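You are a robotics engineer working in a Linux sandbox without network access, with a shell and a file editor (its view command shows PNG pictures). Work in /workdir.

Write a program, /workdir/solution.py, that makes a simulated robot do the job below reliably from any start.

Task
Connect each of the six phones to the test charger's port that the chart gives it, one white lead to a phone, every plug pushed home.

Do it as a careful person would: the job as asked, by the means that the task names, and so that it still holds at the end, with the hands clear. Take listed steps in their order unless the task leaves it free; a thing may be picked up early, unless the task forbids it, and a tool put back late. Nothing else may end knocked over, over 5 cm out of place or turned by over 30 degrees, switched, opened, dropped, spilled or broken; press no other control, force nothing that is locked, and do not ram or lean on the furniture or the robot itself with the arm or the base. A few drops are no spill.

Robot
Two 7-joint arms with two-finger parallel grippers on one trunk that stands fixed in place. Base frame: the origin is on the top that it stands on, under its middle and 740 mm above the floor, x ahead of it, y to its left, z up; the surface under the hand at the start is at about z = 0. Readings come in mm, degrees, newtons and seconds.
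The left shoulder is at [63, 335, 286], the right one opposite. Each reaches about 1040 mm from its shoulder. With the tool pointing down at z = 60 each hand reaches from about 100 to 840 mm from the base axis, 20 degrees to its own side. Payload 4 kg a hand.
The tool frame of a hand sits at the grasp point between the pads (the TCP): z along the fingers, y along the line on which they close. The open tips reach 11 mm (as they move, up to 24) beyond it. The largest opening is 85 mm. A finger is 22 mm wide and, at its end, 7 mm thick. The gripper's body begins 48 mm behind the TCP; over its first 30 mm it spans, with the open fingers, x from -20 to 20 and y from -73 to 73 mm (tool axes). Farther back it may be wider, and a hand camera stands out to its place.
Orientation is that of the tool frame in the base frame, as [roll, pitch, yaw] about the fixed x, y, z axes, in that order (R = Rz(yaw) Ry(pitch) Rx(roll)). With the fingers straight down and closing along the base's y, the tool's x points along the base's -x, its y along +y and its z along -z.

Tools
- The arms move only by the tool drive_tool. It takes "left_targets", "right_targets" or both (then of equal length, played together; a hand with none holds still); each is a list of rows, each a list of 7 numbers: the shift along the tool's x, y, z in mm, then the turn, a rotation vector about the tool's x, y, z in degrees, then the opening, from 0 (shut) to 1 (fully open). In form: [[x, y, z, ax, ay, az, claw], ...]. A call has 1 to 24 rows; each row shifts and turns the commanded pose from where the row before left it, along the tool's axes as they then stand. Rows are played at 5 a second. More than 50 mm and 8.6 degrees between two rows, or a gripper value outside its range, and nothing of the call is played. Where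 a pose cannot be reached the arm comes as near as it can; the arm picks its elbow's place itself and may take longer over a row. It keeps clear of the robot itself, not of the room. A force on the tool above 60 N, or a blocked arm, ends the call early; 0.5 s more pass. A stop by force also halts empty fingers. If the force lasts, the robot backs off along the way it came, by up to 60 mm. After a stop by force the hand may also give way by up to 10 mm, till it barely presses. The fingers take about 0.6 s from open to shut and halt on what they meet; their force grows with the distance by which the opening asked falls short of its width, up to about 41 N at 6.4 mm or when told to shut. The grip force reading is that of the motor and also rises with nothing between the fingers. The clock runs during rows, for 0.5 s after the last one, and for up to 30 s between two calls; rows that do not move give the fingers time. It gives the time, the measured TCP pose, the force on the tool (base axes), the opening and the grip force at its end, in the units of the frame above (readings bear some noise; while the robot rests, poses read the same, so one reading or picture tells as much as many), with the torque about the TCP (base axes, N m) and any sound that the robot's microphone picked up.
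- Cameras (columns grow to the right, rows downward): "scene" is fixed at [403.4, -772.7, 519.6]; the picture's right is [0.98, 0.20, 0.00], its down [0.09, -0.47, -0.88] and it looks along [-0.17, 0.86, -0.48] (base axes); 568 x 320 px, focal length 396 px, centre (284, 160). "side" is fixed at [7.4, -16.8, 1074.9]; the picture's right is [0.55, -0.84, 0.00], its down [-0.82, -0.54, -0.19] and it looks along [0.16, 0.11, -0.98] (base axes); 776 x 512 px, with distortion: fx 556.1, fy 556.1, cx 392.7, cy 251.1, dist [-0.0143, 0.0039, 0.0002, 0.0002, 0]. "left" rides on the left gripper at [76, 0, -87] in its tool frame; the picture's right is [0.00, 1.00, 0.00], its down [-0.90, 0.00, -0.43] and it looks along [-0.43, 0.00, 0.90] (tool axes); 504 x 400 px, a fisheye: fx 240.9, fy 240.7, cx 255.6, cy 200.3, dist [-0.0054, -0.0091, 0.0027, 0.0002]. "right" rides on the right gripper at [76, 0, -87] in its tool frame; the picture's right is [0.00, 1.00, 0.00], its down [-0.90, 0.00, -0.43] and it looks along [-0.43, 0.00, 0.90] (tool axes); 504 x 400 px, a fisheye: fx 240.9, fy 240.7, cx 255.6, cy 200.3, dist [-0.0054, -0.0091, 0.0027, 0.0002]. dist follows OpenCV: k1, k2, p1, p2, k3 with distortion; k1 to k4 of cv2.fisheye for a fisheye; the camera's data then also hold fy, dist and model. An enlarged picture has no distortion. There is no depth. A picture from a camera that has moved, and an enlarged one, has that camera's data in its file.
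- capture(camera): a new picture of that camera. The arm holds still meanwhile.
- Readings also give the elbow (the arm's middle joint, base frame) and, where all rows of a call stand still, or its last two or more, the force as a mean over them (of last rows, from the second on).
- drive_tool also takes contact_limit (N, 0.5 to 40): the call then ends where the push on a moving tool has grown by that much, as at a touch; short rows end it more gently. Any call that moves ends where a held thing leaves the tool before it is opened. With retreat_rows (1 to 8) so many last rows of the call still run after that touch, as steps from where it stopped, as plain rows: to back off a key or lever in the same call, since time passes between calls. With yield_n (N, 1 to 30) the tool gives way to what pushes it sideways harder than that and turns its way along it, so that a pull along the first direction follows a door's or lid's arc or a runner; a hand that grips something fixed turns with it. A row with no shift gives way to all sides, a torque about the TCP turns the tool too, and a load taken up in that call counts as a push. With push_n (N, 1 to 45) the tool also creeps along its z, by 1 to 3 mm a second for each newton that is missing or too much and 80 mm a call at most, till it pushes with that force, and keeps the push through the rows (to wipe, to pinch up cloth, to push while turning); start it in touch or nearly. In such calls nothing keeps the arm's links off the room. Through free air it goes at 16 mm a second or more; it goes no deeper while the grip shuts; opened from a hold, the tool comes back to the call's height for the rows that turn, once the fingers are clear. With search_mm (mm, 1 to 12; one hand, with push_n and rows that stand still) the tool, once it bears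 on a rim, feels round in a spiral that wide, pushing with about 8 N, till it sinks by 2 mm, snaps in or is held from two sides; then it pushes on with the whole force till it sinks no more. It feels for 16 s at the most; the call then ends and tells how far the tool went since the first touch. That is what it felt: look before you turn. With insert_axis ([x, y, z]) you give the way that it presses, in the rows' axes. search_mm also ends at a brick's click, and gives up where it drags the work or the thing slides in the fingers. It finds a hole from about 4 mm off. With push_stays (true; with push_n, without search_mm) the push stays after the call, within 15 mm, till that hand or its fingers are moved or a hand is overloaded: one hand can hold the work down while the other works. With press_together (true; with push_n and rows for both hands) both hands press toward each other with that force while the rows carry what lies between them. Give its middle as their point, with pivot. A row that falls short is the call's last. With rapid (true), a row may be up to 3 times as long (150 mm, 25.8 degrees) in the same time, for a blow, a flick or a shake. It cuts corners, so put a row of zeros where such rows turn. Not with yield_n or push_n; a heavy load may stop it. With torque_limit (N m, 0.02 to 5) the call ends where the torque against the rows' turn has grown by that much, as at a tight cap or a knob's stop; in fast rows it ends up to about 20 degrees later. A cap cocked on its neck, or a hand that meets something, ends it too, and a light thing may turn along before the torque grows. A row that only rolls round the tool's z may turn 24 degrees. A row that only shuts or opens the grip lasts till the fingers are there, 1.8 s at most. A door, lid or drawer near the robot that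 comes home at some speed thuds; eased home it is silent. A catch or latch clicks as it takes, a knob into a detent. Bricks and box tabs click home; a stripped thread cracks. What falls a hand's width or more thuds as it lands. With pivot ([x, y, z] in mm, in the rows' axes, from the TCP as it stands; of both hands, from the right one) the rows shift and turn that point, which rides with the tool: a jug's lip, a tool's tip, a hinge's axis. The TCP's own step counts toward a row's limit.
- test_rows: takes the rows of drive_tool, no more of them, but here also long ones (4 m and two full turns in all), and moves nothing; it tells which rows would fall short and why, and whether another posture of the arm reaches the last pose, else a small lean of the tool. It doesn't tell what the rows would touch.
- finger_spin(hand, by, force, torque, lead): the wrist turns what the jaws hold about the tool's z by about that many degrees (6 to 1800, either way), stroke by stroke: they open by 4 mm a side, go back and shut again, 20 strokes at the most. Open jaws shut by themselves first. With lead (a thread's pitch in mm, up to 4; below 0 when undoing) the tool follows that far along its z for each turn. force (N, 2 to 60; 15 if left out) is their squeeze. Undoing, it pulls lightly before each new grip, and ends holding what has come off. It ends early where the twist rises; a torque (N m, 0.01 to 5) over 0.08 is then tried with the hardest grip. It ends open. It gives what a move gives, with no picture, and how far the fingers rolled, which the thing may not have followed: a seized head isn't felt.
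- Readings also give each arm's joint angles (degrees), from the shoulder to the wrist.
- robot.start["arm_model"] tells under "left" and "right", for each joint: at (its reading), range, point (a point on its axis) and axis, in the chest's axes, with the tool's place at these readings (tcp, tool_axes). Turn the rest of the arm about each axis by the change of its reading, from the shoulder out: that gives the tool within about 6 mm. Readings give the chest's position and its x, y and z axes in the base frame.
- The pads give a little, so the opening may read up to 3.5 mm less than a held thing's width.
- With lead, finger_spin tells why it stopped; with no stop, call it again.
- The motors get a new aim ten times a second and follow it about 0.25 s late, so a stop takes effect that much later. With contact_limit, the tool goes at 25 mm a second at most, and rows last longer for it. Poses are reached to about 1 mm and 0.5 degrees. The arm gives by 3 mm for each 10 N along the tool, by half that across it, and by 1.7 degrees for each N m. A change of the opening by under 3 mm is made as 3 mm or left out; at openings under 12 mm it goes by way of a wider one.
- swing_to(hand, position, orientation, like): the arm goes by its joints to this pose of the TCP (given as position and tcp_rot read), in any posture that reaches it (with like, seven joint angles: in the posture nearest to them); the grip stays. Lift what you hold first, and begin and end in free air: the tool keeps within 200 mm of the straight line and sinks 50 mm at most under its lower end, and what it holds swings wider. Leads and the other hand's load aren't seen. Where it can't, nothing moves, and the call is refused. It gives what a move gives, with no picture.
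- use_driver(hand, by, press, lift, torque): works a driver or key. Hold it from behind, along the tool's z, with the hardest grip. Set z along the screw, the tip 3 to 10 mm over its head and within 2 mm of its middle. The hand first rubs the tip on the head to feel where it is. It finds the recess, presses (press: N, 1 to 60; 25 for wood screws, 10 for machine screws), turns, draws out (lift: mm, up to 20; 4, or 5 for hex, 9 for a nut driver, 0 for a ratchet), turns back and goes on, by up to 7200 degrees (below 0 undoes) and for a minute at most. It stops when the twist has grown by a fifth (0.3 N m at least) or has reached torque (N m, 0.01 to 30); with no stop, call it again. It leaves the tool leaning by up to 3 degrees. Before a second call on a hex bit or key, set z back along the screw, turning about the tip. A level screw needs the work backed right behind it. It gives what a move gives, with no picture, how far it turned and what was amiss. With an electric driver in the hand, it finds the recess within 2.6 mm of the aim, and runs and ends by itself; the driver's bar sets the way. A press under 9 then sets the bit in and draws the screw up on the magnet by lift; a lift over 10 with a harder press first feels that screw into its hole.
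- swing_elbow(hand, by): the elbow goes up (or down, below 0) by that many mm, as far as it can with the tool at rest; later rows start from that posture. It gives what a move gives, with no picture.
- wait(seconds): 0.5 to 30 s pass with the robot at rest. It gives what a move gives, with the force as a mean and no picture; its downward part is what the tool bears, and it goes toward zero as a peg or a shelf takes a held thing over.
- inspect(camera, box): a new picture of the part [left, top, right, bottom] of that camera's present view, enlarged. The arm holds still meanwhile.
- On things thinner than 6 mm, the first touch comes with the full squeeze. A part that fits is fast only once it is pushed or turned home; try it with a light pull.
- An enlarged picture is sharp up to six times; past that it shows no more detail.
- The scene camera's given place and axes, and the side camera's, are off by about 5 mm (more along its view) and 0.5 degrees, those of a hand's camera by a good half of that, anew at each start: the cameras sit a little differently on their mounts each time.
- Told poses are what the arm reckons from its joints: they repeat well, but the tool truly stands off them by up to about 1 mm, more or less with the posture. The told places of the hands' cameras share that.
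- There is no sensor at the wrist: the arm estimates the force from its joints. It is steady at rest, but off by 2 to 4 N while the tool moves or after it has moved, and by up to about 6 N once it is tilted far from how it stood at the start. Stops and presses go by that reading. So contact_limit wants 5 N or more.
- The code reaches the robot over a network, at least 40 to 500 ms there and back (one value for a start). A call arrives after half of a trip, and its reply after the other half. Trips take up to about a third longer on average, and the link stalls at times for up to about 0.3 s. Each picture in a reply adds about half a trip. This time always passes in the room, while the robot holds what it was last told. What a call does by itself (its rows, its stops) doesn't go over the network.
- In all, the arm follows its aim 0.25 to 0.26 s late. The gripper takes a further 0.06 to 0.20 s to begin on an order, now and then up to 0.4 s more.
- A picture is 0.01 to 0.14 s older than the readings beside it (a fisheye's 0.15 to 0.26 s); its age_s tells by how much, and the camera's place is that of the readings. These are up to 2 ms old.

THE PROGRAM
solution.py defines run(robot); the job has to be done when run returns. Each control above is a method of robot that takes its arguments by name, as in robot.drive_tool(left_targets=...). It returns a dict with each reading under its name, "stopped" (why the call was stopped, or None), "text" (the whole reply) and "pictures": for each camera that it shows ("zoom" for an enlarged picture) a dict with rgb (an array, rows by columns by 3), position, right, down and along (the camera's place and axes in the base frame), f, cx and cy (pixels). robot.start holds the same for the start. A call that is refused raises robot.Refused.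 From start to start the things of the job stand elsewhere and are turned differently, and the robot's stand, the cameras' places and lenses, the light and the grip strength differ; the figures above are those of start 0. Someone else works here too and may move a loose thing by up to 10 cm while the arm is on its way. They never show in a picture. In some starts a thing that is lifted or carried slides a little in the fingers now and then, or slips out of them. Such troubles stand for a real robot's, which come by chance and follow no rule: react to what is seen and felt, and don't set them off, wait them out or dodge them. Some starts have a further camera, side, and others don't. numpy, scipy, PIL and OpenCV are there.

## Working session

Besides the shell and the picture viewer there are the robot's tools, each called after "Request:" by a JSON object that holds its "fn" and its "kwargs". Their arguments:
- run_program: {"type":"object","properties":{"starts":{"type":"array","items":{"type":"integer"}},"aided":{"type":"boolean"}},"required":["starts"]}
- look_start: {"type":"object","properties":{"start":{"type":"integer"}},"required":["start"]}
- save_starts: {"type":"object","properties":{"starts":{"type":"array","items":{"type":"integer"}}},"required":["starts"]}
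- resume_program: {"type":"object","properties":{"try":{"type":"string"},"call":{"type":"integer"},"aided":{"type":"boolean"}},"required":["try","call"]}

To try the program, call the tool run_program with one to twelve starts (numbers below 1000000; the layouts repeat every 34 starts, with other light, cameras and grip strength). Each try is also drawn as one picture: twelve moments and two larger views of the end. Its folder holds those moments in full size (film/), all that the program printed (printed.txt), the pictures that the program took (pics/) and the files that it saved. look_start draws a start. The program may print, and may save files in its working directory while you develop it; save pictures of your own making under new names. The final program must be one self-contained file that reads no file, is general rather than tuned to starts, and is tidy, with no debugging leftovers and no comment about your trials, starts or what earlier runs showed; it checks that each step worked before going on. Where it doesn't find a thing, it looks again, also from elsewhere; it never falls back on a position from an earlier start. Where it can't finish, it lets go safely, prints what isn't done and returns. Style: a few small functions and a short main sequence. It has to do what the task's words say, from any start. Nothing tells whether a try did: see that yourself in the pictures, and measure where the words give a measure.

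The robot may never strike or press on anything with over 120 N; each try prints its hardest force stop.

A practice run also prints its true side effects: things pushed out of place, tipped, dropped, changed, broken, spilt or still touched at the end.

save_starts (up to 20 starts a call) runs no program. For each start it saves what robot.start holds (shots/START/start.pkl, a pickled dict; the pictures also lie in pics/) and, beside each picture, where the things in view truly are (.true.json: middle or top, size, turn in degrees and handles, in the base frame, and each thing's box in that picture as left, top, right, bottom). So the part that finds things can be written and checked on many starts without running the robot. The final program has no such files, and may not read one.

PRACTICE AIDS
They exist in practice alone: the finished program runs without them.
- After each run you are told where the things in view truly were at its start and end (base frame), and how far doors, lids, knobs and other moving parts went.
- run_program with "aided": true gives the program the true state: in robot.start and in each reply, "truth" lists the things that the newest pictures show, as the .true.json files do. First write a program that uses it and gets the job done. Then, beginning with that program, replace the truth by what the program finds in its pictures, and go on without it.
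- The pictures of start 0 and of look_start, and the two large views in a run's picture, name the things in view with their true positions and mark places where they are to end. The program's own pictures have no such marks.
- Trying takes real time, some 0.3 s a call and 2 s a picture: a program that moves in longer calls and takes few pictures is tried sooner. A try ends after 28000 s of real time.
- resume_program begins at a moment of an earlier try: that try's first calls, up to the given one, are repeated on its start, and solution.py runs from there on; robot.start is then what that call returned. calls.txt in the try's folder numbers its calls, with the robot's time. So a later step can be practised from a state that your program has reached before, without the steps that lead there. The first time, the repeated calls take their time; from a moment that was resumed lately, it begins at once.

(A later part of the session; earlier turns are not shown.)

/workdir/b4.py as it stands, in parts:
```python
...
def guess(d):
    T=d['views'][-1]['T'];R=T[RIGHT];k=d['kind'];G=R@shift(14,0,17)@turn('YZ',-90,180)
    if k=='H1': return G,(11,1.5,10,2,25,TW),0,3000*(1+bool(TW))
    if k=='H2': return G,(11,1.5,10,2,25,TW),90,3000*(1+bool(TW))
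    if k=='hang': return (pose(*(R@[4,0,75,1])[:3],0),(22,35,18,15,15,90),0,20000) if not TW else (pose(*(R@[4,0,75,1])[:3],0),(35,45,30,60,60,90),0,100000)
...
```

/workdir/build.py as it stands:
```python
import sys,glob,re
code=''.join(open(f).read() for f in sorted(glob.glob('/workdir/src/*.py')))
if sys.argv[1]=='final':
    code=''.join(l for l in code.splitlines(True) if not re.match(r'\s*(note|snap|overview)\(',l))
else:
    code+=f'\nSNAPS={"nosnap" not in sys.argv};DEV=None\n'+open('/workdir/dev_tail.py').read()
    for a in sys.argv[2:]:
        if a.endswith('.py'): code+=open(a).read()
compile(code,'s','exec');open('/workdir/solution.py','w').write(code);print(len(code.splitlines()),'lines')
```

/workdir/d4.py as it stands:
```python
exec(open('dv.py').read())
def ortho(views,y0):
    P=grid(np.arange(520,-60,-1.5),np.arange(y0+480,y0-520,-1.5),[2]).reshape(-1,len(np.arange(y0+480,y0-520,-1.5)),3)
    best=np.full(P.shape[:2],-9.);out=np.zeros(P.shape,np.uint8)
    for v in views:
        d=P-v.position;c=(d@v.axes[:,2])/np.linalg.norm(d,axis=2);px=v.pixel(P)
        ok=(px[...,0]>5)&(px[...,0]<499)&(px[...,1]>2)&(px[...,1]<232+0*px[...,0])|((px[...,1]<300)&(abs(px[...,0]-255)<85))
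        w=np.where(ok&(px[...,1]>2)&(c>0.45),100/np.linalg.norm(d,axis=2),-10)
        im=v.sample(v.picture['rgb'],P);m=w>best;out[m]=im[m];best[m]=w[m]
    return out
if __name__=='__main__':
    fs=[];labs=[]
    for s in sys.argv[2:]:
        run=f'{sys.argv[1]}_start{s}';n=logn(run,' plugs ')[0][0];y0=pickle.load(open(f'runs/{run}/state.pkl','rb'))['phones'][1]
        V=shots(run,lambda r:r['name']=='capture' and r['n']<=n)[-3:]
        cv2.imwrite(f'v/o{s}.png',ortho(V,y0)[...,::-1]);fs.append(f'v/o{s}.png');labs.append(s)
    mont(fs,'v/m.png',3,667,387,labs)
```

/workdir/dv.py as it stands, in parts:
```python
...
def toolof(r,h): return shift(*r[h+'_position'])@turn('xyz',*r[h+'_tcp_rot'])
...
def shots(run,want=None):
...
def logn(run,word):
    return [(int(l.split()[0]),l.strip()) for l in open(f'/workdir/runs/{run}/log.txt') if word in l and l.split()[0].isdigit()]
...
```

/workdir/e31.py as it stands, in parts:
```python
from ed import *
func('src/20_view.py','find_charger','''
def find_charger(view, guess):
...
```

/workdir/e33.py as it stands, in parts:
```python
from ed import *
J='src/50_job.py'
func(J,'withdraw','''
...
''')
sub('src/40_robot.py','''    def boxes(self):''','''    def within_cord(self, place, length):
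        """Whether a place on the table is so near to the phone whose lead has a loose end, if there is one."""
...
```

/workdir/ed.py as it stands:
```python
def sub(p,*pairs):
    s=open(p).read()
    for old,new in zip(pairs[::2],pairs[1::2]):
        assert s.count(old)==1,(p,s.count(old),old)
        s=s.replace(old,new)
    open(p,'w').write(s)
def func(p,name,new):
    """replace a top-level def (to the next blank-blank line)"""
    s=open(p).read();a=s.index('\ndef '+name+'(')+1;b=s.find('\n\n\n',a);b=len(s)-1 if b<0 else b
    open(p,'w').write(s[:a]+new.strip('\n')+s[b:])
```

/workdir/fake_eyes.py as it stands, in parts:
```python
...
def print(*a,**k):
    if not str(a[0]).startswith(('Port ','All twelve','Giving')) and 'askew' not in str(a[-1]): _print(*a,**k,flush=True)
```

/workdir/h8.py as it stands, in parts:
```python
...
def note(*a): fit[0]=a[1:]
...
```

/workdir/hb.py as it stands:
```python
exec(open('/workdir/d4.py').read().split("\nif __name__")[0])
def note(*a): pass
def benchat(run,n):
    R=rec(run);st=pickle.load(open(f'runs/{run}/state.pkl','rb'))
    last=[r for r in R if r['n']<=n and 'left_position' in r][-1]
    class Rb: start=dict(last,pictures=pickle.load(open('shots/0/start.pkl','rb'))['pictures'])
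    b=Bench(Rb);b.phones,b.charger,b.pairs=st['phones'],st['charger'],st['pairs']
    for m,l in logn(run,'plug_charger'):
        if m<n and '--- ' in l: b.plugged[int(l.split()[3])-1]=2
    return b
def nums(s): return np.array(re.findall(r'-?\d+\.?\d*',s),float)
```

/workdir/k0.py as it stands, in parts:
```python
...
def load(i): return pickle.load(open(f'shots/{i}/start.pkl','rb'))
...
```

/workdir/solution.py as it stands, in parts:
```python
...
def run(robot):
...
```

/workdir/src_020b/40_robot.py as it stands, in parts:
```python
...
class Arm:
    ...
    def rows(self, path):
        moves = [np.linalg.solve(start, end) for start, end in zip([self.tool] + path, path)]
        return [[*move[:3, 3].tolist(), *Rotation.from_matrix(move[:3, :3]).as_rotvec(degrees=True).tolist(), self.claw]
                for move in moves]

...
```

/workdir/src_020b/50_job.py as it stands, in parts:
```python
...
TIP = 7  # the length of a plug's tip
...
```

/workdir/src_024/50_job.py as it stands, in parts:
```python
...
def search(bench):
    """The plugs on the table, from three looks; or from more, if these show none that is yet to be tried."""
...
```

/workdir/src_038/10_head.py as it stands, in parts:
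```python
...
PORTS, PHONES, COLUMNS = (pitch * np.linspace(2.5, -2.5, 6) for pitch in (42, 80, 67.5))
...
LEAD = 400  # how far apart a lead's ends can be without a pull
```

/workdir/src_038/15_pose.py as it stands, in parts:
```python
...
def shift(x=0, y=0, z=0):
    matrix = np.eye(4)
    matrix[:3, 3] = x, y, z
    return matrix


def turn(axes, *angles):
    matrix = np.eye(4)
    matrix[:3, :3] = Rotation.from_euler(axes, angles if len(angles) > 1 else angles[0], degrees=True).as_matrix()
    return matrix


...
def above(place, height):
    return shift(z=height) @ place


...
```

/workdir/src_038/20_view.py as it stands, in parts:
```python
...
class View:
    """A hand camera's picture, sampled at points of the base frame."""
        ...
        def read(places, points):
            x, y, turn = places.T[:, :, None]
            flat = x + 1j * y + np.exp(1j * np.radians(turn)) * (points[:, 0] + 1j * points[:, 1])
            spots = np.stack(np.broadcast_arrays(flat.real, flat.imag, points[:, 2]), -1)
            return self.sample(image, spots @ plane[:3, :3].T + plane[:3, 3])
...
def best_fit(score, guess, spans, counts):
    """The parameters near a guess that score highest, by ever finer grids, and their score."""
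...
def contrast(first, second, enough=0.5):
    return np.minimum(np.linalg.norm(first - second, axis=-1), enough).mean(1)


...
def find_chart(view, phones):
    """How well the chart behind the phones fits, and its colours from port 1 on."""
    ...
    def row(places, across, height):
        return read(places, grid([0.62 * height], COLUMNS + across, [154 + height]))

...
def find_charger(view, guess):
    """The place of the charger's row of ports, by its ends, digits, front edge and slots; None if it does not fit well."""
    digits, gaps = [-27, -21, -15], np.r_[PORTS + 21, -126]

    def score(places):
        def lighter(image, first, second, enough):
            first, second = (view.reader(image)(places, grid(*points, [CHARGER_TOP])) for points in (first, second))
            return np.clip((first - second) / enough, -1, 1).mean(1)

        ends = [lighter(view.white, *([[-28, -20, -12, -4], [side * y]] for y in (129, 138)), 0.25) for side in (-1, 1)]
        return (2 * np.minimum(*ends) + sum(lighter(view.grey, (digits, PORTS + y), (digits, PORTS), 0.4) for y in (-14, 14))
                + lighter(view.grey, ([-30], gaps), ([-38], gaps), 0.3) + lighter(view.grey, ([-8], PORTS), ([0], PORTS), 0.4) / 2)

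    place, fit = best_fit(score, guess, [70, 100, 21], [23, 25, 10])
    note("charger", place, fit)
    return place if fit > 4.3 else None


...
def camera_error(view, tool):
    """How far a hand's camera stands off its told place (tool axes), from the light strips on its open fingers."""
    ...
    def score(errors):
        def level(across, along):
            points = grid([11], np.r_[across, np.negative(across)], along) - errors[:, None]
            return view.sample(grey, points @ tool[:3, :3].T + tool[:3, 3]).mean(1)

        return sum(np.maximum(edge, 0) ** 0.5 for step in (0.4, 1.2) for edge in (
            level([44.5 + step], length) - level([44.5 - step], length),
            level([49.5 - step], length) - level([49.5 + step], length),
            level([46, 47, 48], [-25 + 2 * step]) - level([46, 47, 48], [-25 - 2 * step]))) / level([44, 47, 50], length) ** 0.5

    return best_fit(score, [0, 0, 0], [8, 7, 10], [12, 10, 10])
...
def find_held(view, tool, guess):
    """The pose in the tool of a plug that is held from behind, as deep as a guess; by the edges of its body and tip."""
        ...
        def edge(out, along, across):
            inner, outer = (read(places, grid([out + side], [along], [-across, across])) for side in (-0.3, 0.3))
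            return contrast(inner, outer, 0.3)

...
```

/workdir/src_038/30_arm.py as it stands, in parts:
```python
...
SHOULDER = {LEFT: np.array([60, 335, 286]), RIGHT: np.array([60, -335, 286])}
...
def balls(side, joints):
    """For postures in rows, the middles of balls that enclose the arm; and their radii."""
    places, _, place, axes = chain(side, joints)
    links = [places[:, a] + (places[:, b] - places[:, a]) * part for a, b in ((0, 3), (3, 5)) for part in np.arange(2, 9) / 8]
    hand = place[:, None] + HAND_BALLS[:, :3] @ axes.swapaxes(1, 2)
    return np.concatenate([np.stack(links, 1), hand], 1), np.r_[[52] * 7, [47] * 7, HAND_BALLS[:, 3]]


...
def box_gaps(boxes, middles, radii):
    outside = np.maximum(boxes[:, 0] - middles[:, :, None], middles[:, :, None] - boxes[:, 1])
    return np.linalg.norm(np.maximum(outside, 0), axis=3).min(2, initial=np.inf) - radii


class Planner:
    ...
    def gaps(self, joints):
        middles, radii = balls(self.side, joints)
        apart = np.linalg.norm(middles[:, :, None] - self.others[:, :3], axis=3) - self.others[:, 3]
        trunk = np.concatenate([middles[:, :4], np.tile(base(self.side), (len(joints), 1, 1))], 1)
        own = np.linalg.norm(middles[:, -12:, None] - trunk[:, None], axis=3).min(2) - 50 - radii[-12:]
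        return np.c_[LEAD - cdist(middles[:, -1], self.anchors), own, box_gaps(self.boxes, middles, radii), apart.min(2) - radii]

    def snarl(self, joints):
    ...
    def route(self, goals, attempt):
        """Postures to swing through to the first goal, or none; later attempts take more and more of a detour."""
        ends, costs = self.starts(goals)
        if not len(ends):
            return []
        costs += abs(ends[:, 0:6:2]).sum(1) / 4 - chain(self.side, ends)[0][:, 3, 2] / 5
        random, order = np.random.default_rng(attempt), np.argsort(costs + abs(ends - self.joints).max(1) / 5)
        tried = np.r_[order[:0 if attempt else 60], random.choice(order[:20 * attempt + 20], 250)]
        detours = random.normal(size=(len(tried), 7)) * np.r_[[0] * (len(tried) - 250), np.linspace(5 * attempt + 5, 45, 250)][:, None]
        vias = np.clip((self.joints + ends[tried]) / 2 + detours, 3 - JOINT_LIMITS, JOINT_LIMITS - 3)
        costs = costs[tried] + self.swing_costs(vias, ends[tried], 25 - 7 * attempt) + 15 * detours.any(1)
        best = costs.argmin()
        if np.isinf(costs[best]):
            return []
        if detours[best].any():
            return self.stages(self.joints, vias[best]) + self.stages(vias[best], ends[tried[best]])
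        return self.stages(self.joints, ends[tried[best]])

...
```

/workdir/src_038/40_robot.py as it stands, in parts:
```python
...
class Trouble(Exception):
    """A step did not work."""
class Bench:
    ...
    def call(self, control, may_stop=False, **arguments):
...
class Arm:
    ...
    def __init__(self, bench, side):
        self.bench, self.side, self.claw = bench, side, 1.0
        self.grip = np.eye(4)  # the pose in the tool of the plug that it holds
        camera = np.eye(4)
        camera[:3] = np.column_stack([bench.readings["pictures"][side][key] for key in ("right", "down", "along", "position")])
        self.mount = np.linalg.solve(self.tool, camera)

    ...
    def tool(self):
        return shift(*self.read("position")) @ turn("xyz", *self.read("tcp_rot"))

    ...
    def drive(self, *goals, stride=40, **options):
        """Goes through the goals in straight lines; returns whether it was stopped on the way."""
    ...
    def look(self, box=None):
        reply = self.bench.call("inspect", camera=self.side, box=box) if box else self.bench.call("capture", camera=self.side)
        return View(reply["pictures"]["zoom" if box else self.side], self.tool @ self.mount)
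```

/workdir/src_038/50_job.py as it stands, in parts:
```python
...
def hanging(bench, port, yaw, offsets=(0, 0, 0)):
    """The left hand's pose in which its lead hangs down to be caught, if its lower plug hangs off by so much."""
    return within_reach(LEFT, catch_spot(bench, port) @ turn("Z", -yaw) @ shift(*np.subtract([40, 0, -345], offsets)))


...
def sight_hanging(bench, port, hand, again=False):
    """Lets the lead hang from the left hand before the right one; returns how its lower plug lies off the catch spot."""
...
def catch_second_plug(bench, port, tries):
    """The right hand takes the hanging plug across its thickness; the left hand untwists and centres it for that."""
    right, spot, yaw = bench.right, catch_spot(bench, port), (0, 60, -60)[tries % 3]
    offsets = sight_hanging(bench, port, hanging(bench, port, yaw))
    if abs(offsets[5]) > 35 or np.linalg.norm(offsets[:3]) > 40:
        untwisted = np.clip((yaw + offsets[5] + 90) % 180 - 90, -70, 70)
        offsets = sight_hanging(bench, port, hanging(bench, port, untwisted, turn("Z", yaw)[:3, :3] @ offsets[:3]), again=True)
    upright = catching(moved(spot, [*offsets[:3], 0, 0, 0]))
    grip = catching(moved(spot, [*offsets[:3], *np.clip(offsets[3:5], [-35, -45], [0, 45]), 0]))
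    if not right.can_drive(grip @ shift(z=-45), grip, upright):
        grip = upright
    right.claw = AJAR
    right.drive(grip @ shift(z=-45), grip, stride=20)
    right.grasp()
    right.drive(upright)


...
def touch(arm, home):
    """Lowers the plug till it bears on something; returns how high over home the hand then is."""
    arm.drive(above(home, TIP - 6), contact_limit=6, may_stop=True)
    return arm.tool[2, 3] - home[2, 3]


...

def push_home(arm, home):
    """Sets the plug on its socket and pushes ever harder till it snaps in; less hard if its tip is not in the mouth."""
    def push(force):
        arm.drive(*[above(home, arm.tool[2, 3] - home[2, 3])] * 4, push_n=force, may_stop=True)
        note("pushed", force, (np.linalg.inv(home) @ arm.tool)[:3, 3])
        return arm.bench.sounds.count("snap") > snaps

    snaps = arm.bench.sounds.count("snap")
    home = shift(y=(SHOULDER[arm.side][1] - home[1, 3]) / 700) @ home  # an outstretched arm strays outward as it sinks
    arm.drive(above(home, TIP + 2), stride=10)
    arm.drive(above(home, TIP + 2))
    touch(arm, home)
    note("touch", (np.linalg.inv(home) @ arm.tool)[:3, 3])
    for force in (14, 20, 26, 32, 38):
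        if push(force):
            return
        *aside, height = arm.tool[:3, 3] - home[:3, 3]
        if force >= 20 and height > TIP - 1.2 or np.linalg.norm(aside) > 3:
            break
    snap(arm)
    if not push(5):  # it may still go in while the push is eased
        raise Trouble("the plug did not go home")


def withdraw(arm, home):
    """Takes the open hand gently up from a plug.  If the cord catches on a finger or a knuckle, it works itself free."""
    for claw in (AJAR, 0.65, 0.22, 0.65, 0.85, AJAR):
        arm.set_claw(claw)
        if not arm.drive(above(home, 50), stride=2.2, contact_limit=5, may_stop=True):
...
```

```bash
cd /workdir && cat > i3.py <<'E'
exec(open('hb.py').read())
import glob
for f in sorted(glob.glob('runs/03[0-278]_*/log.txt')+glob.glob('runs/028_*/log.txt')):
    L=open(f).read().splitlines();run=f.split('/')[1];R=None
    for i,l in enumerate(L):
        if 'did not go home' in l:
            R=R or {r['n']:r for r in rec(run)}
            n=int(l.split()[0]);ps=[]
            for m in L[i-1::-1]:
                if 'pushed' in m: v=nums(m);ps.insert(0,f'{v[2]:.0f}:{-v[5]:.1f}'+(f'({np.hypot(v[3],v[4]):.0f})' if np.hypot(v[3],v[4])>1.8 else ''))
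                if 'touch' in m: ps.insert(0,f't{-nums(m)[4]:.1f}');break
            th=any('thud' in R[k]['text'] for k in range(n,n+4) if k in R)
            print(run[:3],run[9:],n,l.split()[4][5:7],' '.join(ps),'Fz',R[n]['left_contact_force'][2],'THUD' if th else '')
E
python3 i3.py; grep -c thud runs/03[1278]_*/log.txt | grep -v ":0"
```

```text
028 35 543 ph t6.6 14:6.5 20:6.3 5:6.2 Fz -2.0 
028 38 498 ph t6.8 14:6.4(2) 20:6.1 5:6.1 Fz -2.5 
028 48 364 ch t6.3 14:6.2 20:6.2 5:6.1 Fz -1.6 
028 49 446 ph t6.4 14:6.3 20:6.4 5:6.0 Fz -3.1 
028 50 639 ch t6.0 14:6.0 20:5.9 5:5.7 Fz -0.1 
028 52 461 ch t7.0 14:6.6 20:6.3 5:5.2 Fz 0.0 
028 55 366 ch t6.2 14:6.1 20:6.0 5:5.8 Fz -1.2 
028 55 473 ch t6.4 14:6.3 20:6.3 5:6.2 Fz -0.1 
028 55 491 ch t6.3 14:6.3 20:6.1 5:5.0 Fz 0.1 
028 57 511 ph t6.3 14:6.3 20:6.1 5:5.3 Fz -1.5 
030 71 184 ph t6.4 14:6.0(2) 20:6.2 5:5.5 Fz -1.5 
030 73 379 ph t6.5 14:6.4 20:6.4 5:5.6 Fz -1.2 
030 73 396 ph t6.7 14:6.3 20:6.4 5:6.2 Fz -0.7 
030 74 524 ph t6.1 14:6.1 20:5.9 5:5.3 Fz -1.5 
030 75 245 ph t6.2 14:6.2 20:6.2 5:5.8 Fz 0.1 
030 75 503 ph t7.0 14:6.6(2) 20:6.4 5:5.6 Fz -3.0 
030 75 564 ph t6.5 14:6.4 20:6.3 5:6.3 Fz -0.6 
030 75 702 ch t2.5 14:2.6 20:2.5 26:1.8 32:1.3(2) 38:0.3(3) 5:-0.1(4) Fz -0.9 
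030 90 256 ph t6.7 14:6.9 20:6.6 5:6.7 Fz -2.0 
031 102 63 ph t6.3 14:6.2 20:6.1 5:6.0(2) Fz -1.2 
031 102 647 ch t6.2 14:6.2 20:6.1 5:6.1 Fz -2.7 
031 102 666 ch t6.3 14:6.2 20:5.9 5:2.3 Fz -7.6 THUD
031 106 528 ph t6.5 14:6.6 20:6.2 5:6.1 Fz -2.4 
031 109 466 ch t6.4 14:6.4 20:6.3 5:6.2 Fz 0.8 
031 109 485 ch t6.4 14:6.4 20:6.3 5:6.3 Fz 0.8 
031 109 504 ch t6.4 14:6.3 20:6.3 5:6.3 Fz -0.8 
031 109 542 ch t6.2 14:6.1 20:6.1 5:5.8 Fz -0.9 
031 109 561 ch t6.2 14:6.1 20:6.1 5:6.1 Fz -1.1 
031 109 580 ch t7.1 14:7.1 20:7.1 5:7.1 Fz -0.5 
031 109 726 ch t6.4 14:6.1 20:6.0 5:4.1 Fz -0.2 
031 112 480 ch t6.0 14:5.9 20:5.9 5:5.5 Fz -0.2 
031 114 458 ch t6.4 14:6.3 20:6.2 5:5.0 Fz -1.4 
031 114 477 ch t6.0 14:6.0 20:5.9 5:5.9 Fz -0.2 
031 116 363 ch t6.4 14:6.3 20:6.4 5:6.3 Fz 0.0 
031 116 446 ph t6.2 14:6.1 20:6.0 5:3.8 Fz -1.9 
031 117 360 ch t6.6 14:6.1 20:6.3 5:6.2 Fz -1.3 
031 117 379 ch t6.3 14:6.1 20:6.1 5:5.8 Fz 0.4 
031 119 345 ph t6.5 14:6.4 20:6.3 5:6.0 Fz 1.7 
031 119 363 ph t6.7 14:6.5(2) 20:6.1 5:6.0 Fz 0.2 
031 119 508 ch t6.8 14:6.9 20:6.5 5:6.8 Fz -0.3 
032 122 154 ph t6.9 14:6.8 20:6.8 5:6.9 Fz 0.4 
032 122 172 ph t6.6 14:6.7 20:6.9 5:6.7(2) Fz 1.1 
032 122 217 ch t6.8 14:6.8 20:6.7 5:6.7 Fz 0.5 
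032 123 91 ch t6.1 14:6.1 20:6.1 5:6.1 Fz -2.2 
032 123 176 ph t6.6 14:6.7 20:6.5 5:6.1(2) Fz -1.5 
032 128 202 ch t6.3 14:6.2 20:6.2 5:4.6 Fz -1.5 
032 135 475 ch t6.2 14:6.2 20:6.1 5:6.1 Fz -0.6 
032 135 617 ch t6.9 14:6.6(4) 5:5.7 Fz -1.4 
037 149 115 ch t6.2 14:6.1 20:6.0 5:6.0 Fz -0.2 
037 150 256 ph t6.5 14:6.5 20:6.2 5:6.0 Fz -1.0 
037 151 253 ph t6.1 14:6.0 20:6.2 5:5.9 Fz 3.5 
038 156 67 ph t6.3 14:6.2 20:6.2 5:6.2 Fz -1.1 
038 156 267 ph t6.7 14:6.2 20:6.2 5:4.5 Fz 1.1 
038 157 248 ph t6.9 14:7.0 20:6.9 5:6.9 Fz 0.4 
038 158 116 ch t6.3 14:6.2 20:6.2 5:6.1 Fz 2.1 
038 158 227 ch t6.8 14:6.6 20:6.5 5:6.5 Fz -0.4 
038 164 364 ph t6.4 14:6.7 20:6.6 5:5.7 Fz -0.1 
038 164 409 ch t6.4 14:6.2 20:6.0 5:6.0 Fz -0.8 
038 165 187 ch t6.7 14:6.3 20:6.1 5:6.1 Fz -0.4 
038 165 420 ch t6.4 14:6.2 20:6.0 5:5.2 Fz 1.0 
runs/031_start102/log.txt:1
runs/031_start111/log.txt:4
runs/032_start130/log.txt:1
runs/037_start149/log.txt:1
runs/038_start165/log.txt:1
```

```bash
cd /workdir && python3 - <<'E'
import glob,re
from collections import Counter
C=Counter()
for f in sorted(glob.glob('runs/03[0-278]_*/log.txt')+glob.glob('runs/028_*/log.txt')):
    L=open(f).read().splitlines()
    for i,l in enumerate(L):
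        if 'heard: snap' in l:
            m=re.search(r'(pushed \d+|touch)',L[i+1]); C[m.group(1) if m else L[i+1][:40]]+=1
print(C)
E
grep -B3 -A3 thud runs/031_start111/log.txt runs/038_start165/log.txt | cut -c14-190 | grep -E "thud|TROUBLE|drag|---"
```

```text
Counter({'pushed 20': 516, 'pushed 14': 213, 'pushed 26': 110, 'pushed 32': 5, 'pushed 5': 3, 'pushed 38': 1})
t111/log.txt:115   289   ! drive_tool stopped in row 11 (right hand): the held thing left the tool; the commanded pose is now the measured one heard: thud
t111/log.txt-115   289 TROUBLE 2 take_lead stopped in row 11 (right hand): the held thing left the tool; the commanded pose is now the measured one
t111/log.txt-118   294 --- 2 take_lead
t111/log.txt-215   577 TROUBLE 2 pass_first_plug stopped in row 5 (right hand): the held thing left the tool; the commanded pose is now the measured one
t111/log.txt:216   579   ! wait None heard: thud
t111/log.txt-218   581 --- 2 take_lead
t111/log.txt-252   672 TROUBLE 2 pass_first_plug the left arm has no way to [292. 224. 524.]
t111/log.txt-253   675 --- 2 put_down
t111/log.txt:255   681   ! drive_tool None heard: thud, thud
t111/log.txt-256   682 --- 2 take_lead
t111/log.txt:574  1424   ! drive_tool stopped in row 6 (left hand): the held thing left the tool; the commanded pose is now the measured one heard: thud
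t111/log.txt-574  1424 TROUBLE 6 take_lead stopped in row 6 (left hand): the held thing left the tool; the commanded pose is now the measured one
t111/log.txt-577  1429 --- 6 take_lead
t165/log.txt:580  1258   ! drive_tool stopped in row 11 (right hand): the held thing left the tool; the commanded pose is now the measured one heard: thud
t165/log.txt-580  1258 TROUBLE 5 take_lead stopped in row 11 (right hand): the held thing left the tool; the commanded pose is now the measured one
t165/log.txt-583  1263 --- 5 take_lead
```

```bash
cd /workdir && python3 - <<'E'
from ed import sub,func
func('src/50_job.py','push_home','''def push_home(arm, home):
    """Sets the plug on its socket and pushes ever harder till it snaps in, as long as its tip is in the mouth.

    A tip that stands on the rim may still slip in while the push is eased.
    """
    def snapped():
        return arm.bench.sounds.count("snap") > snaps

    def push(force):
        if not snapped():
            arm.drive(*[above(home, arm.tool[2, 3] - home[2, 3])] * 4, push_n=force, may_stop=True)
            note("pushed", force, (np.linalg.inv(home) @ arm.tool)[:3, 3])
        return TIP - (arm.tool[2, 3] - home[2, 3])

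    snaps = arm.bench.sounds.count("snap")
    home = shift(y=(SHOULDER[arm.side][1] - home[1, 3]) / 700) @ home  # an outstretched arm strays outward as it sinks
    arm.drive(above(home, TIP + 2), stride=10)
    arm.drive(above(home, TIP + 2))
    touch(arm, home)
    note("touch", (np.linalg.inv(home) @ arm.tool)[:3, 3])
    push(14)
    for force in (20, 26, 32, 38, 44):
        if np.linalg.norm(arm.tool[:2, 3] - home[:2, 3]) > 3 or push(force) < 1.2 and push(5) < 2:
            break
    push(5)
    if not snapped():
        raise Trouble("the plug did not go home")
''')
sub('src/20_view.py','place, fit = best_fit(score, guess, [70, 100, 21], [23, 25, 10])','place, fit = best_fit(score, guess, [105, 100, 21], [35, 25, 10])')
E
sed -n '/^def push_home/,/^def withdraw/p' src/50_job.py; python3 build.py dev; ls g*.py h*.py | tr '\n' ' '; grep -l find_charger [a-z][0-9]*.py
```

```text
def push_home(arm, home):
    """Sets the plug on its socket and pushes ever harder till it snaps in, as long as its tip is in the mouth.

    A tip that stands on the rim may still slip in while the push is eased.
    """
    def snapped():
        return arm.bench.sounds.count("snap") > snaps

    def push(force):
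        if not snapped():
            arm.drive(*[above(home, arm.tool[2, 3] - home[2, 3])] * 4, push_n=force, may_stop=True)
            note("pushed", force, (np.linalg.inv(home) @ arm.tool)[:3, 3])
        return TIP - (arm.tool[2, 3] - home[2, 3])

    snaps = arm.bench.sounds.count("snap")
    home = shift(y=(SHOULDER[arm.side][1] - home[1, 3]) / 700) @ home  # an outstretched arm strays outward as it sinks
    arm.drive(above(home, TIP + 2), stride=10)
    arm.drive(above(home, TIP + 2))
    touch(arm, home)
    note("touch", (np.linalg.inv(home) @ arm.tool)[:3, 3])
    push(14)
    for force in (20, 26, 32, 38, 44):
        if np.linalg.norm(arm.tool[:2, 3] - home[:2, 3]) > 3 or push(force) < 1.2 and push(5) < 2:
            break
    push(5)
    if not snapped():
        raise Trouble("the plug did not go home")


def withdraw(arm, home):
1381 lines
g1.py g2.py g3.py g4.py g5.py g6.py g7.py g8.py h1.py h10.py h11.py h12.py h13.py h14.py h2.py h3.py h4.py h5.py h6.py h7.py h8.py h9.py hb.py e31.py
h8.py
```

```bash
cd /workdir && python3 - <<'E'
from ed import sub,func
sub('src/50_job.py','''    def push(force):
        if not snapped():''','''    def push(force):
        """Returns how deep the tip then is."""
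        if not snapped():''')
sub('src/50_job.py','''        if np.linalg.norm(arm.tool[:2, 3] - home[:2, 3]) > 3 or push(force) < 1.2 and push(5) < 2:
''','''        if np.linalg.norm(arm.tool[:2, 3] - home[:2, 3]) > 3 or (push(force) < 1.2 and push(5) < 2):
''')
# tidy: long lines and names
import re
p='src/20_view.py';t=open(p).read();t=re.sub(r'\btrials\b','guesses',t);open(p,'w').write(t)
sub(p,'''        return (2 * np.minimum(*ends) + sum(lighter(view.grey, (digits, PORTS + y), (digits, PORTS), 0.4) for y in (-14, 14))
                + lighter(view.grey, ([-30], gaps), ([-38], gaps), 0.3) + lighter(view.grey, ([-8], PORTS), ([0], PORTS), 0.4) / 2)
''','''        numbers = sum(lighter(view.grey, (digits, PORTS + y), (digits, PORTS), 0.4) for y in (-14, 14))
        front = lighter(view.grey, ([-30], gaps), ([-38], gaps), 0.3)
        slots = lighter(view.grey, ([-8], PORTS), ([0], PORTS), 0.4)
        return 2 * np.minimum(*ends) + numbers + front + slots / 2
''')
sub(p,'''        return sum(np.maximum(edge, 0) ** 0.5 for step in (0.4, 1.2) for edge in (
            level([44.5 + step], length) - level([44.5 - step], length),
            level([49.5 - step], length) - level([49.5 + step], length),
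            level([46, 47, 48], [-25 + 2 * step]) - level([46, 47, 48], [-25 - 2 * step]))) / level([44, 47, 50], length) ** 0.5
''','''        edges = [edge for step in (0.4, 1.2) for edge in (
            level([44.5 + step], length) - level([44.5 - step], length),
            level([49.5 - step], length) - level([49.5 + step], length),
            level([46, 47, 48], [-25 + 2 * step]) - level([46, 47, 48], [-25 - 2 * step]))]
        return np.sqrt(np.maximum(edges, 0) / level([44, 47, 50], length)).sum(0)
''')
p='src/30_arm.py'
sub(p,'''    links = [places[:, a] + (places[:, b] - places[:, a]) * part for a, b in ((0, 3), (3, 5)) for part in np.arange(2, 9) / 8]
''','''    links = [places[:, a] + (places[:, b] - places[:, a]) * part
             for a, b in ((0, 3), (3, 5)) for part in np.arange(2, 9) / 8]
''')
sub(p,'''        return np.c_[LEAD - cdist(middles[:, -1], self.anchors), own, box_gaps(self.boxes, middles, radii), apart.min(2) - radii]
''','''        slack = LEAD - cdist(middles[:, -1], self.anchors)
        return np.c_[slack, own, box_gaps(self.boxes, middles, radii), apart.min(2) - radii]
''')
sub(p,'''        detours = random.normal(size=(len(tried), 7)) * np.r_[[0] * (len(tried) - 250), np.linspace(5 * attempt + 5, 45, 250)][:, None]
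''','''        sizes = np.r_[[0] * (len(tried) - 250), np.linspace(5 * attempt + 5, 45, 250)]
        detours = random.normal(size=(len(tried), 7)) * sizes[:, None]
''')
p='src/40_robot.py'
sub(p,'''        camera = np.eye(4)
        camera[:3] = np.column_stack([bench.readings["pictures"][side][key] for key in ("right", "down", "along", "position")])
''','''        picture, camera = bench.readings["pictures"][side], np.eye(4)
        camera[:3] = np.column_stack([picture[key] for key in ("right", "down", "along", "position")])
''')
sub(p,'''        reply = self.bench.call("inspect", camera=self.side, box=box) if box else self.bench.call("capture", camera=self.side)
        return View(reply["pictures"]["zoom" if box else self.side], self.tool @ self.mount)
''','''        """A view from the hand's camera, or an enlarged part of it."""
        if box:
            picture = self.bench.call("inspect", camera=self.side, box=box)["pictures"]["zoom"]
        else:
            picture = self.bench.call("capture", camera=self.side)["pictures"][self.side]
        return View(picture, self.tool @ self.mount)
''')
sub('src/50_job.py','''        offsets = sight_hanging(bench, port, hanging(bench, port, untwisted, turn("Z", yaw)[:3, :3] @ offsets[:3]), again=True)
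''','''        hand = hanging(bench, port, untwisted, turn("Z", yaw)[:3, :3] @ offsets[:3])
        offsets = sight_hanging(bench, port, hand, again=True)
''')
E
python3 build.py dev; awk 'length>120 {print FILENAME": "length": "$0}' src/*.py | cut -c1-170; cat > i4.py <<'E'
exec(open('hb.py').read())
import glob
worst=0
for s in (156,158,161,163,165,166):
    run=f'038_start{s}';st=pickle.load(open(f'runs/{run}/state.pkl','rb'))
    N=[(n,nums(l)[2:]) for n,l in logn(run,'charger [')]
    N=[x for x in N if len(x[1])==4]
    out=[]
    for (n,v),view in zip(N,shots(run,[n for n,_ in N])):
        g=st['phones']-[100,0,0] if n==N[0][0] else st['charger']
        p=find_charger(view,g); out.append(round(float(np.linalg.norm(p[:2]-v[:2])),1) if p is not None else None)
    print(s,out)
    v=list(shots(run,[1]))[0];print(camera_error(v,toolof(v.r if 'left_position' in v.r else [r for r in rec(run) if 'left_position' in r][0],'left')) if 0 else '',end='')
E
python3 i4.py
```

```text
1393 lines
src/20_view.py: 125:         return 2 * contrast(middle, paper) + 2 * np.minimum(words.min(1), 0.2) - flaws - contrast(paper, row(places, 0, -50))
src/20_view.py: 123:     """The place of the charger's row of ports, by its ends, digits, front edge and slots; None if it does not fit well."""
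src/20_view.py: 121:         return (edge(1.2, 18.2, 3) - edge(1.2, 18.2, 5.2) + edge(4, 11.7, 3) + edge(4, 11.3, 5.2) + 2 * edge(4, -11.7, 3)
src/30_arm.py: 121:         """The costs of swings by the joints through one posture to another, for those in rows that leave enough room."""
src/40_robot.py: 122:         return any(self.bench.call("drive_tool", **{f"{self.side}_targets": rows[first:first + 24]}, **options)["stopped"]
src/50_job.py: 121: # A style of grip: what speaks against it; how far ahead of the plug's middle it lies; how the hand is turned and tilted.
src/50_job.py: 121:     """The left hand takes the right hand's plug from behind, across its width; the cord slips in between its fingers."""
src/50_job.py: 121:     """Lets the lead hang from the left hand before the right one; returns how its lower plug lies off the catch spot."""
src/50_job.py: 121:     """Takes the open hand gently up from a plug.  If the cord catches on a finger or a knuckle, it works itself free."""
156 [0.3, 0.1, 0.0, 0.0, 0.7, 0.0, 0.0]Traceback (most recent call last):
  File "/workdir/i4.py", line 13, in <module>
    v=list(shots(run,[1]))[0];print(camera_error(v,toolof(v.r if 'left_position' in v.r else [r for r in rec(run) if 'left_position' in r][0],'left')) if 0 else '',end='')
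      ~~~~~~~~~~~~~~~~~~~~^^^
IndexError: list index out of range
```

```bash
cd /workdir && python3 - <<'E'
from ed import sub
p='src/20_view.py'
sub(p,'''        return 2 * contrast(middle, paper) + 2 * np.minimum(words.min(1), 0.2) - flaws - contrast(paper, row(places, 0, -50))
''','''        flaws += contrast(paper, row(places, 0, -50))
        return 2 * contrast(middle, paper) + 2 * np.minimum(words.min(1), 0.2) - flaws
''')
sub(p,"front edge and slots; None if it does not fit well.","front edge and slots; None if it fits badly.")
sub(p,'''        return (edge(1.2, 18.2, 3) - edge(1.2, 18.2, 5.2) + edge(4, 11.7, 3) + edge(4, 11.3, 5.2) + 2 * edge(4, -11.7, 3)
                - flaws - ((guesses[:, 0] - guess[0, 3]) / 20) ** 2 - (guesses[:, 1] / 40) ** 2)
''','''        tip = edge(1.2, 18.2, 3) - edge(1.2, 18.2, 5.2)
        body = edge(4, 11.7, 3) + edge(4, 11.3, 5.2) + 2 * edge(4, -11.7, 3)
        return tip + body - flaws - ((guesses[:, 0] - guess[0, 3]) / 20) ** 2 - (guesses[:, 1] / 40) ** 2
''')
sub('src/30_arm.py',"The costs of swings by the joints through one posture to another, for those in rows that leave enough room.","The costs of swings by the joints through one posture to another; infinite where they lack room.")
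sub('src/40_robot.py','''        return any(self.bench.call("drive_tool", **{f"{self.side}_targets": rows[first:first + 24]}, **options)["stopped"]
                   for first in range(0, len(rows), 24))
''','''        parts = [{f"{self.side}_targets": rows[first:first + 24]} for first in range(0, len(rows), 24)]
        return any(self.bench.call("drive_tool", **part, **options)["stopped"] for part in parts)
''')
p='src/50_job.py'
sub(p,"# A style of grip: what speaks against it; how far ahead of the plug's middle it lies; how the hand is turned and tilted.","# A style of grip: what speaks against it, how far ahead of the plug's middle it lies, how the hand is turned.")
sub(p,"across its width; the cord slips in between its fingers.","across its width; the cord slips between its fingers.")
sub(p,"Lets the lead hang from the left hand before the right one; returns how its lower plug lies off the catch spot.","Hangs the lead from the left hand before the right one; returns how its lower plug lies off the catch spot.")
sub(p,"Takes the open hand gently up from a plug.  If the cord catches on a finger or a knuckle, it works itself free.","Takes the open hand gently up from a plug; if the cord catches on it, the hand works itself free.")
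E
python3 build.py dev; sed -i '$d' i4.py; cat >> i4.py <<'E'
    old={};exec(''.join(open(f).read() for f in sorted(glob.glob('src_038/*.py'))),old);old['note']=note
    R=rec(run);Rp=[r for r in R if 'left_position' in r]
    n=[n for n,l in logn(run,'survey')][-1];v=list(shots(run,[n]))[0]
    print(abs(find_chart(v,st['phones'])[0]-old['find_chart'](v,st['phones'])[0]),end=' ')
    n,l=[x for x in logn(run,' held ') if 'by' not in x[1]][0];v=list(shots(run,[n]))[0];T=toolof([r for r in Rp if r['n']<=n][-1],'left')
    print(abs(find_held(v,T,shift(z=23))-old['find_held'](v,T,shift(z=23))).max(),end=' ')
    a,b=camera_error(v,T),old['camera_error'](v,T);print(a[0]-b[0],a[1]-b[1])
E
python3 i4.py; python3 fake.py 21 -t | tail -2
```

```text
1395 lines
156 [0.3, 0.1, 0.0, 0.0, 0.7, 0.0, 0.0]
0.0 0.0 [0. 0. 0.] 0.0
158 [0.3, 0.0, 0.0, 0.1, 0.6, 0.0, 0.1, 0.0, 0.2]
0.0 0.0 [0. 0. 0.] 0.0
161 [0.1, 0.0, 0.1, 0.2, 0.0, 0.0, 0.1]
0.0 0.0 [0. 0. 0.] 0.0
163 [0.1, 0.2, 0.0, 0.0, 0.0, 0.0, 0.1]
1.1920929e-07 0.0 [0. 0. 0.] 0.0
165 [0.1, 0.0, 0.0, 0.1, 0.0, 0.1, 0.5, 0.0, 0.1]
1.1920929e-07 0.0 [0. 0. 0.] 5.9604645e-08
166 [0.1, 0.1, 0.0, 0.4, 0.1, 0.0, 0.1]
1.1920929e-07 0.0 [0. 0. 0.] 0.0
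21 [475.  -7.   0.] [369.  -0.  12.] 10 T 1005 cpu 38 r r r r r r
```

```bash
cd /workdir && python3 build.py dev && cp -r src src_039
```

```text
1395 lines
```

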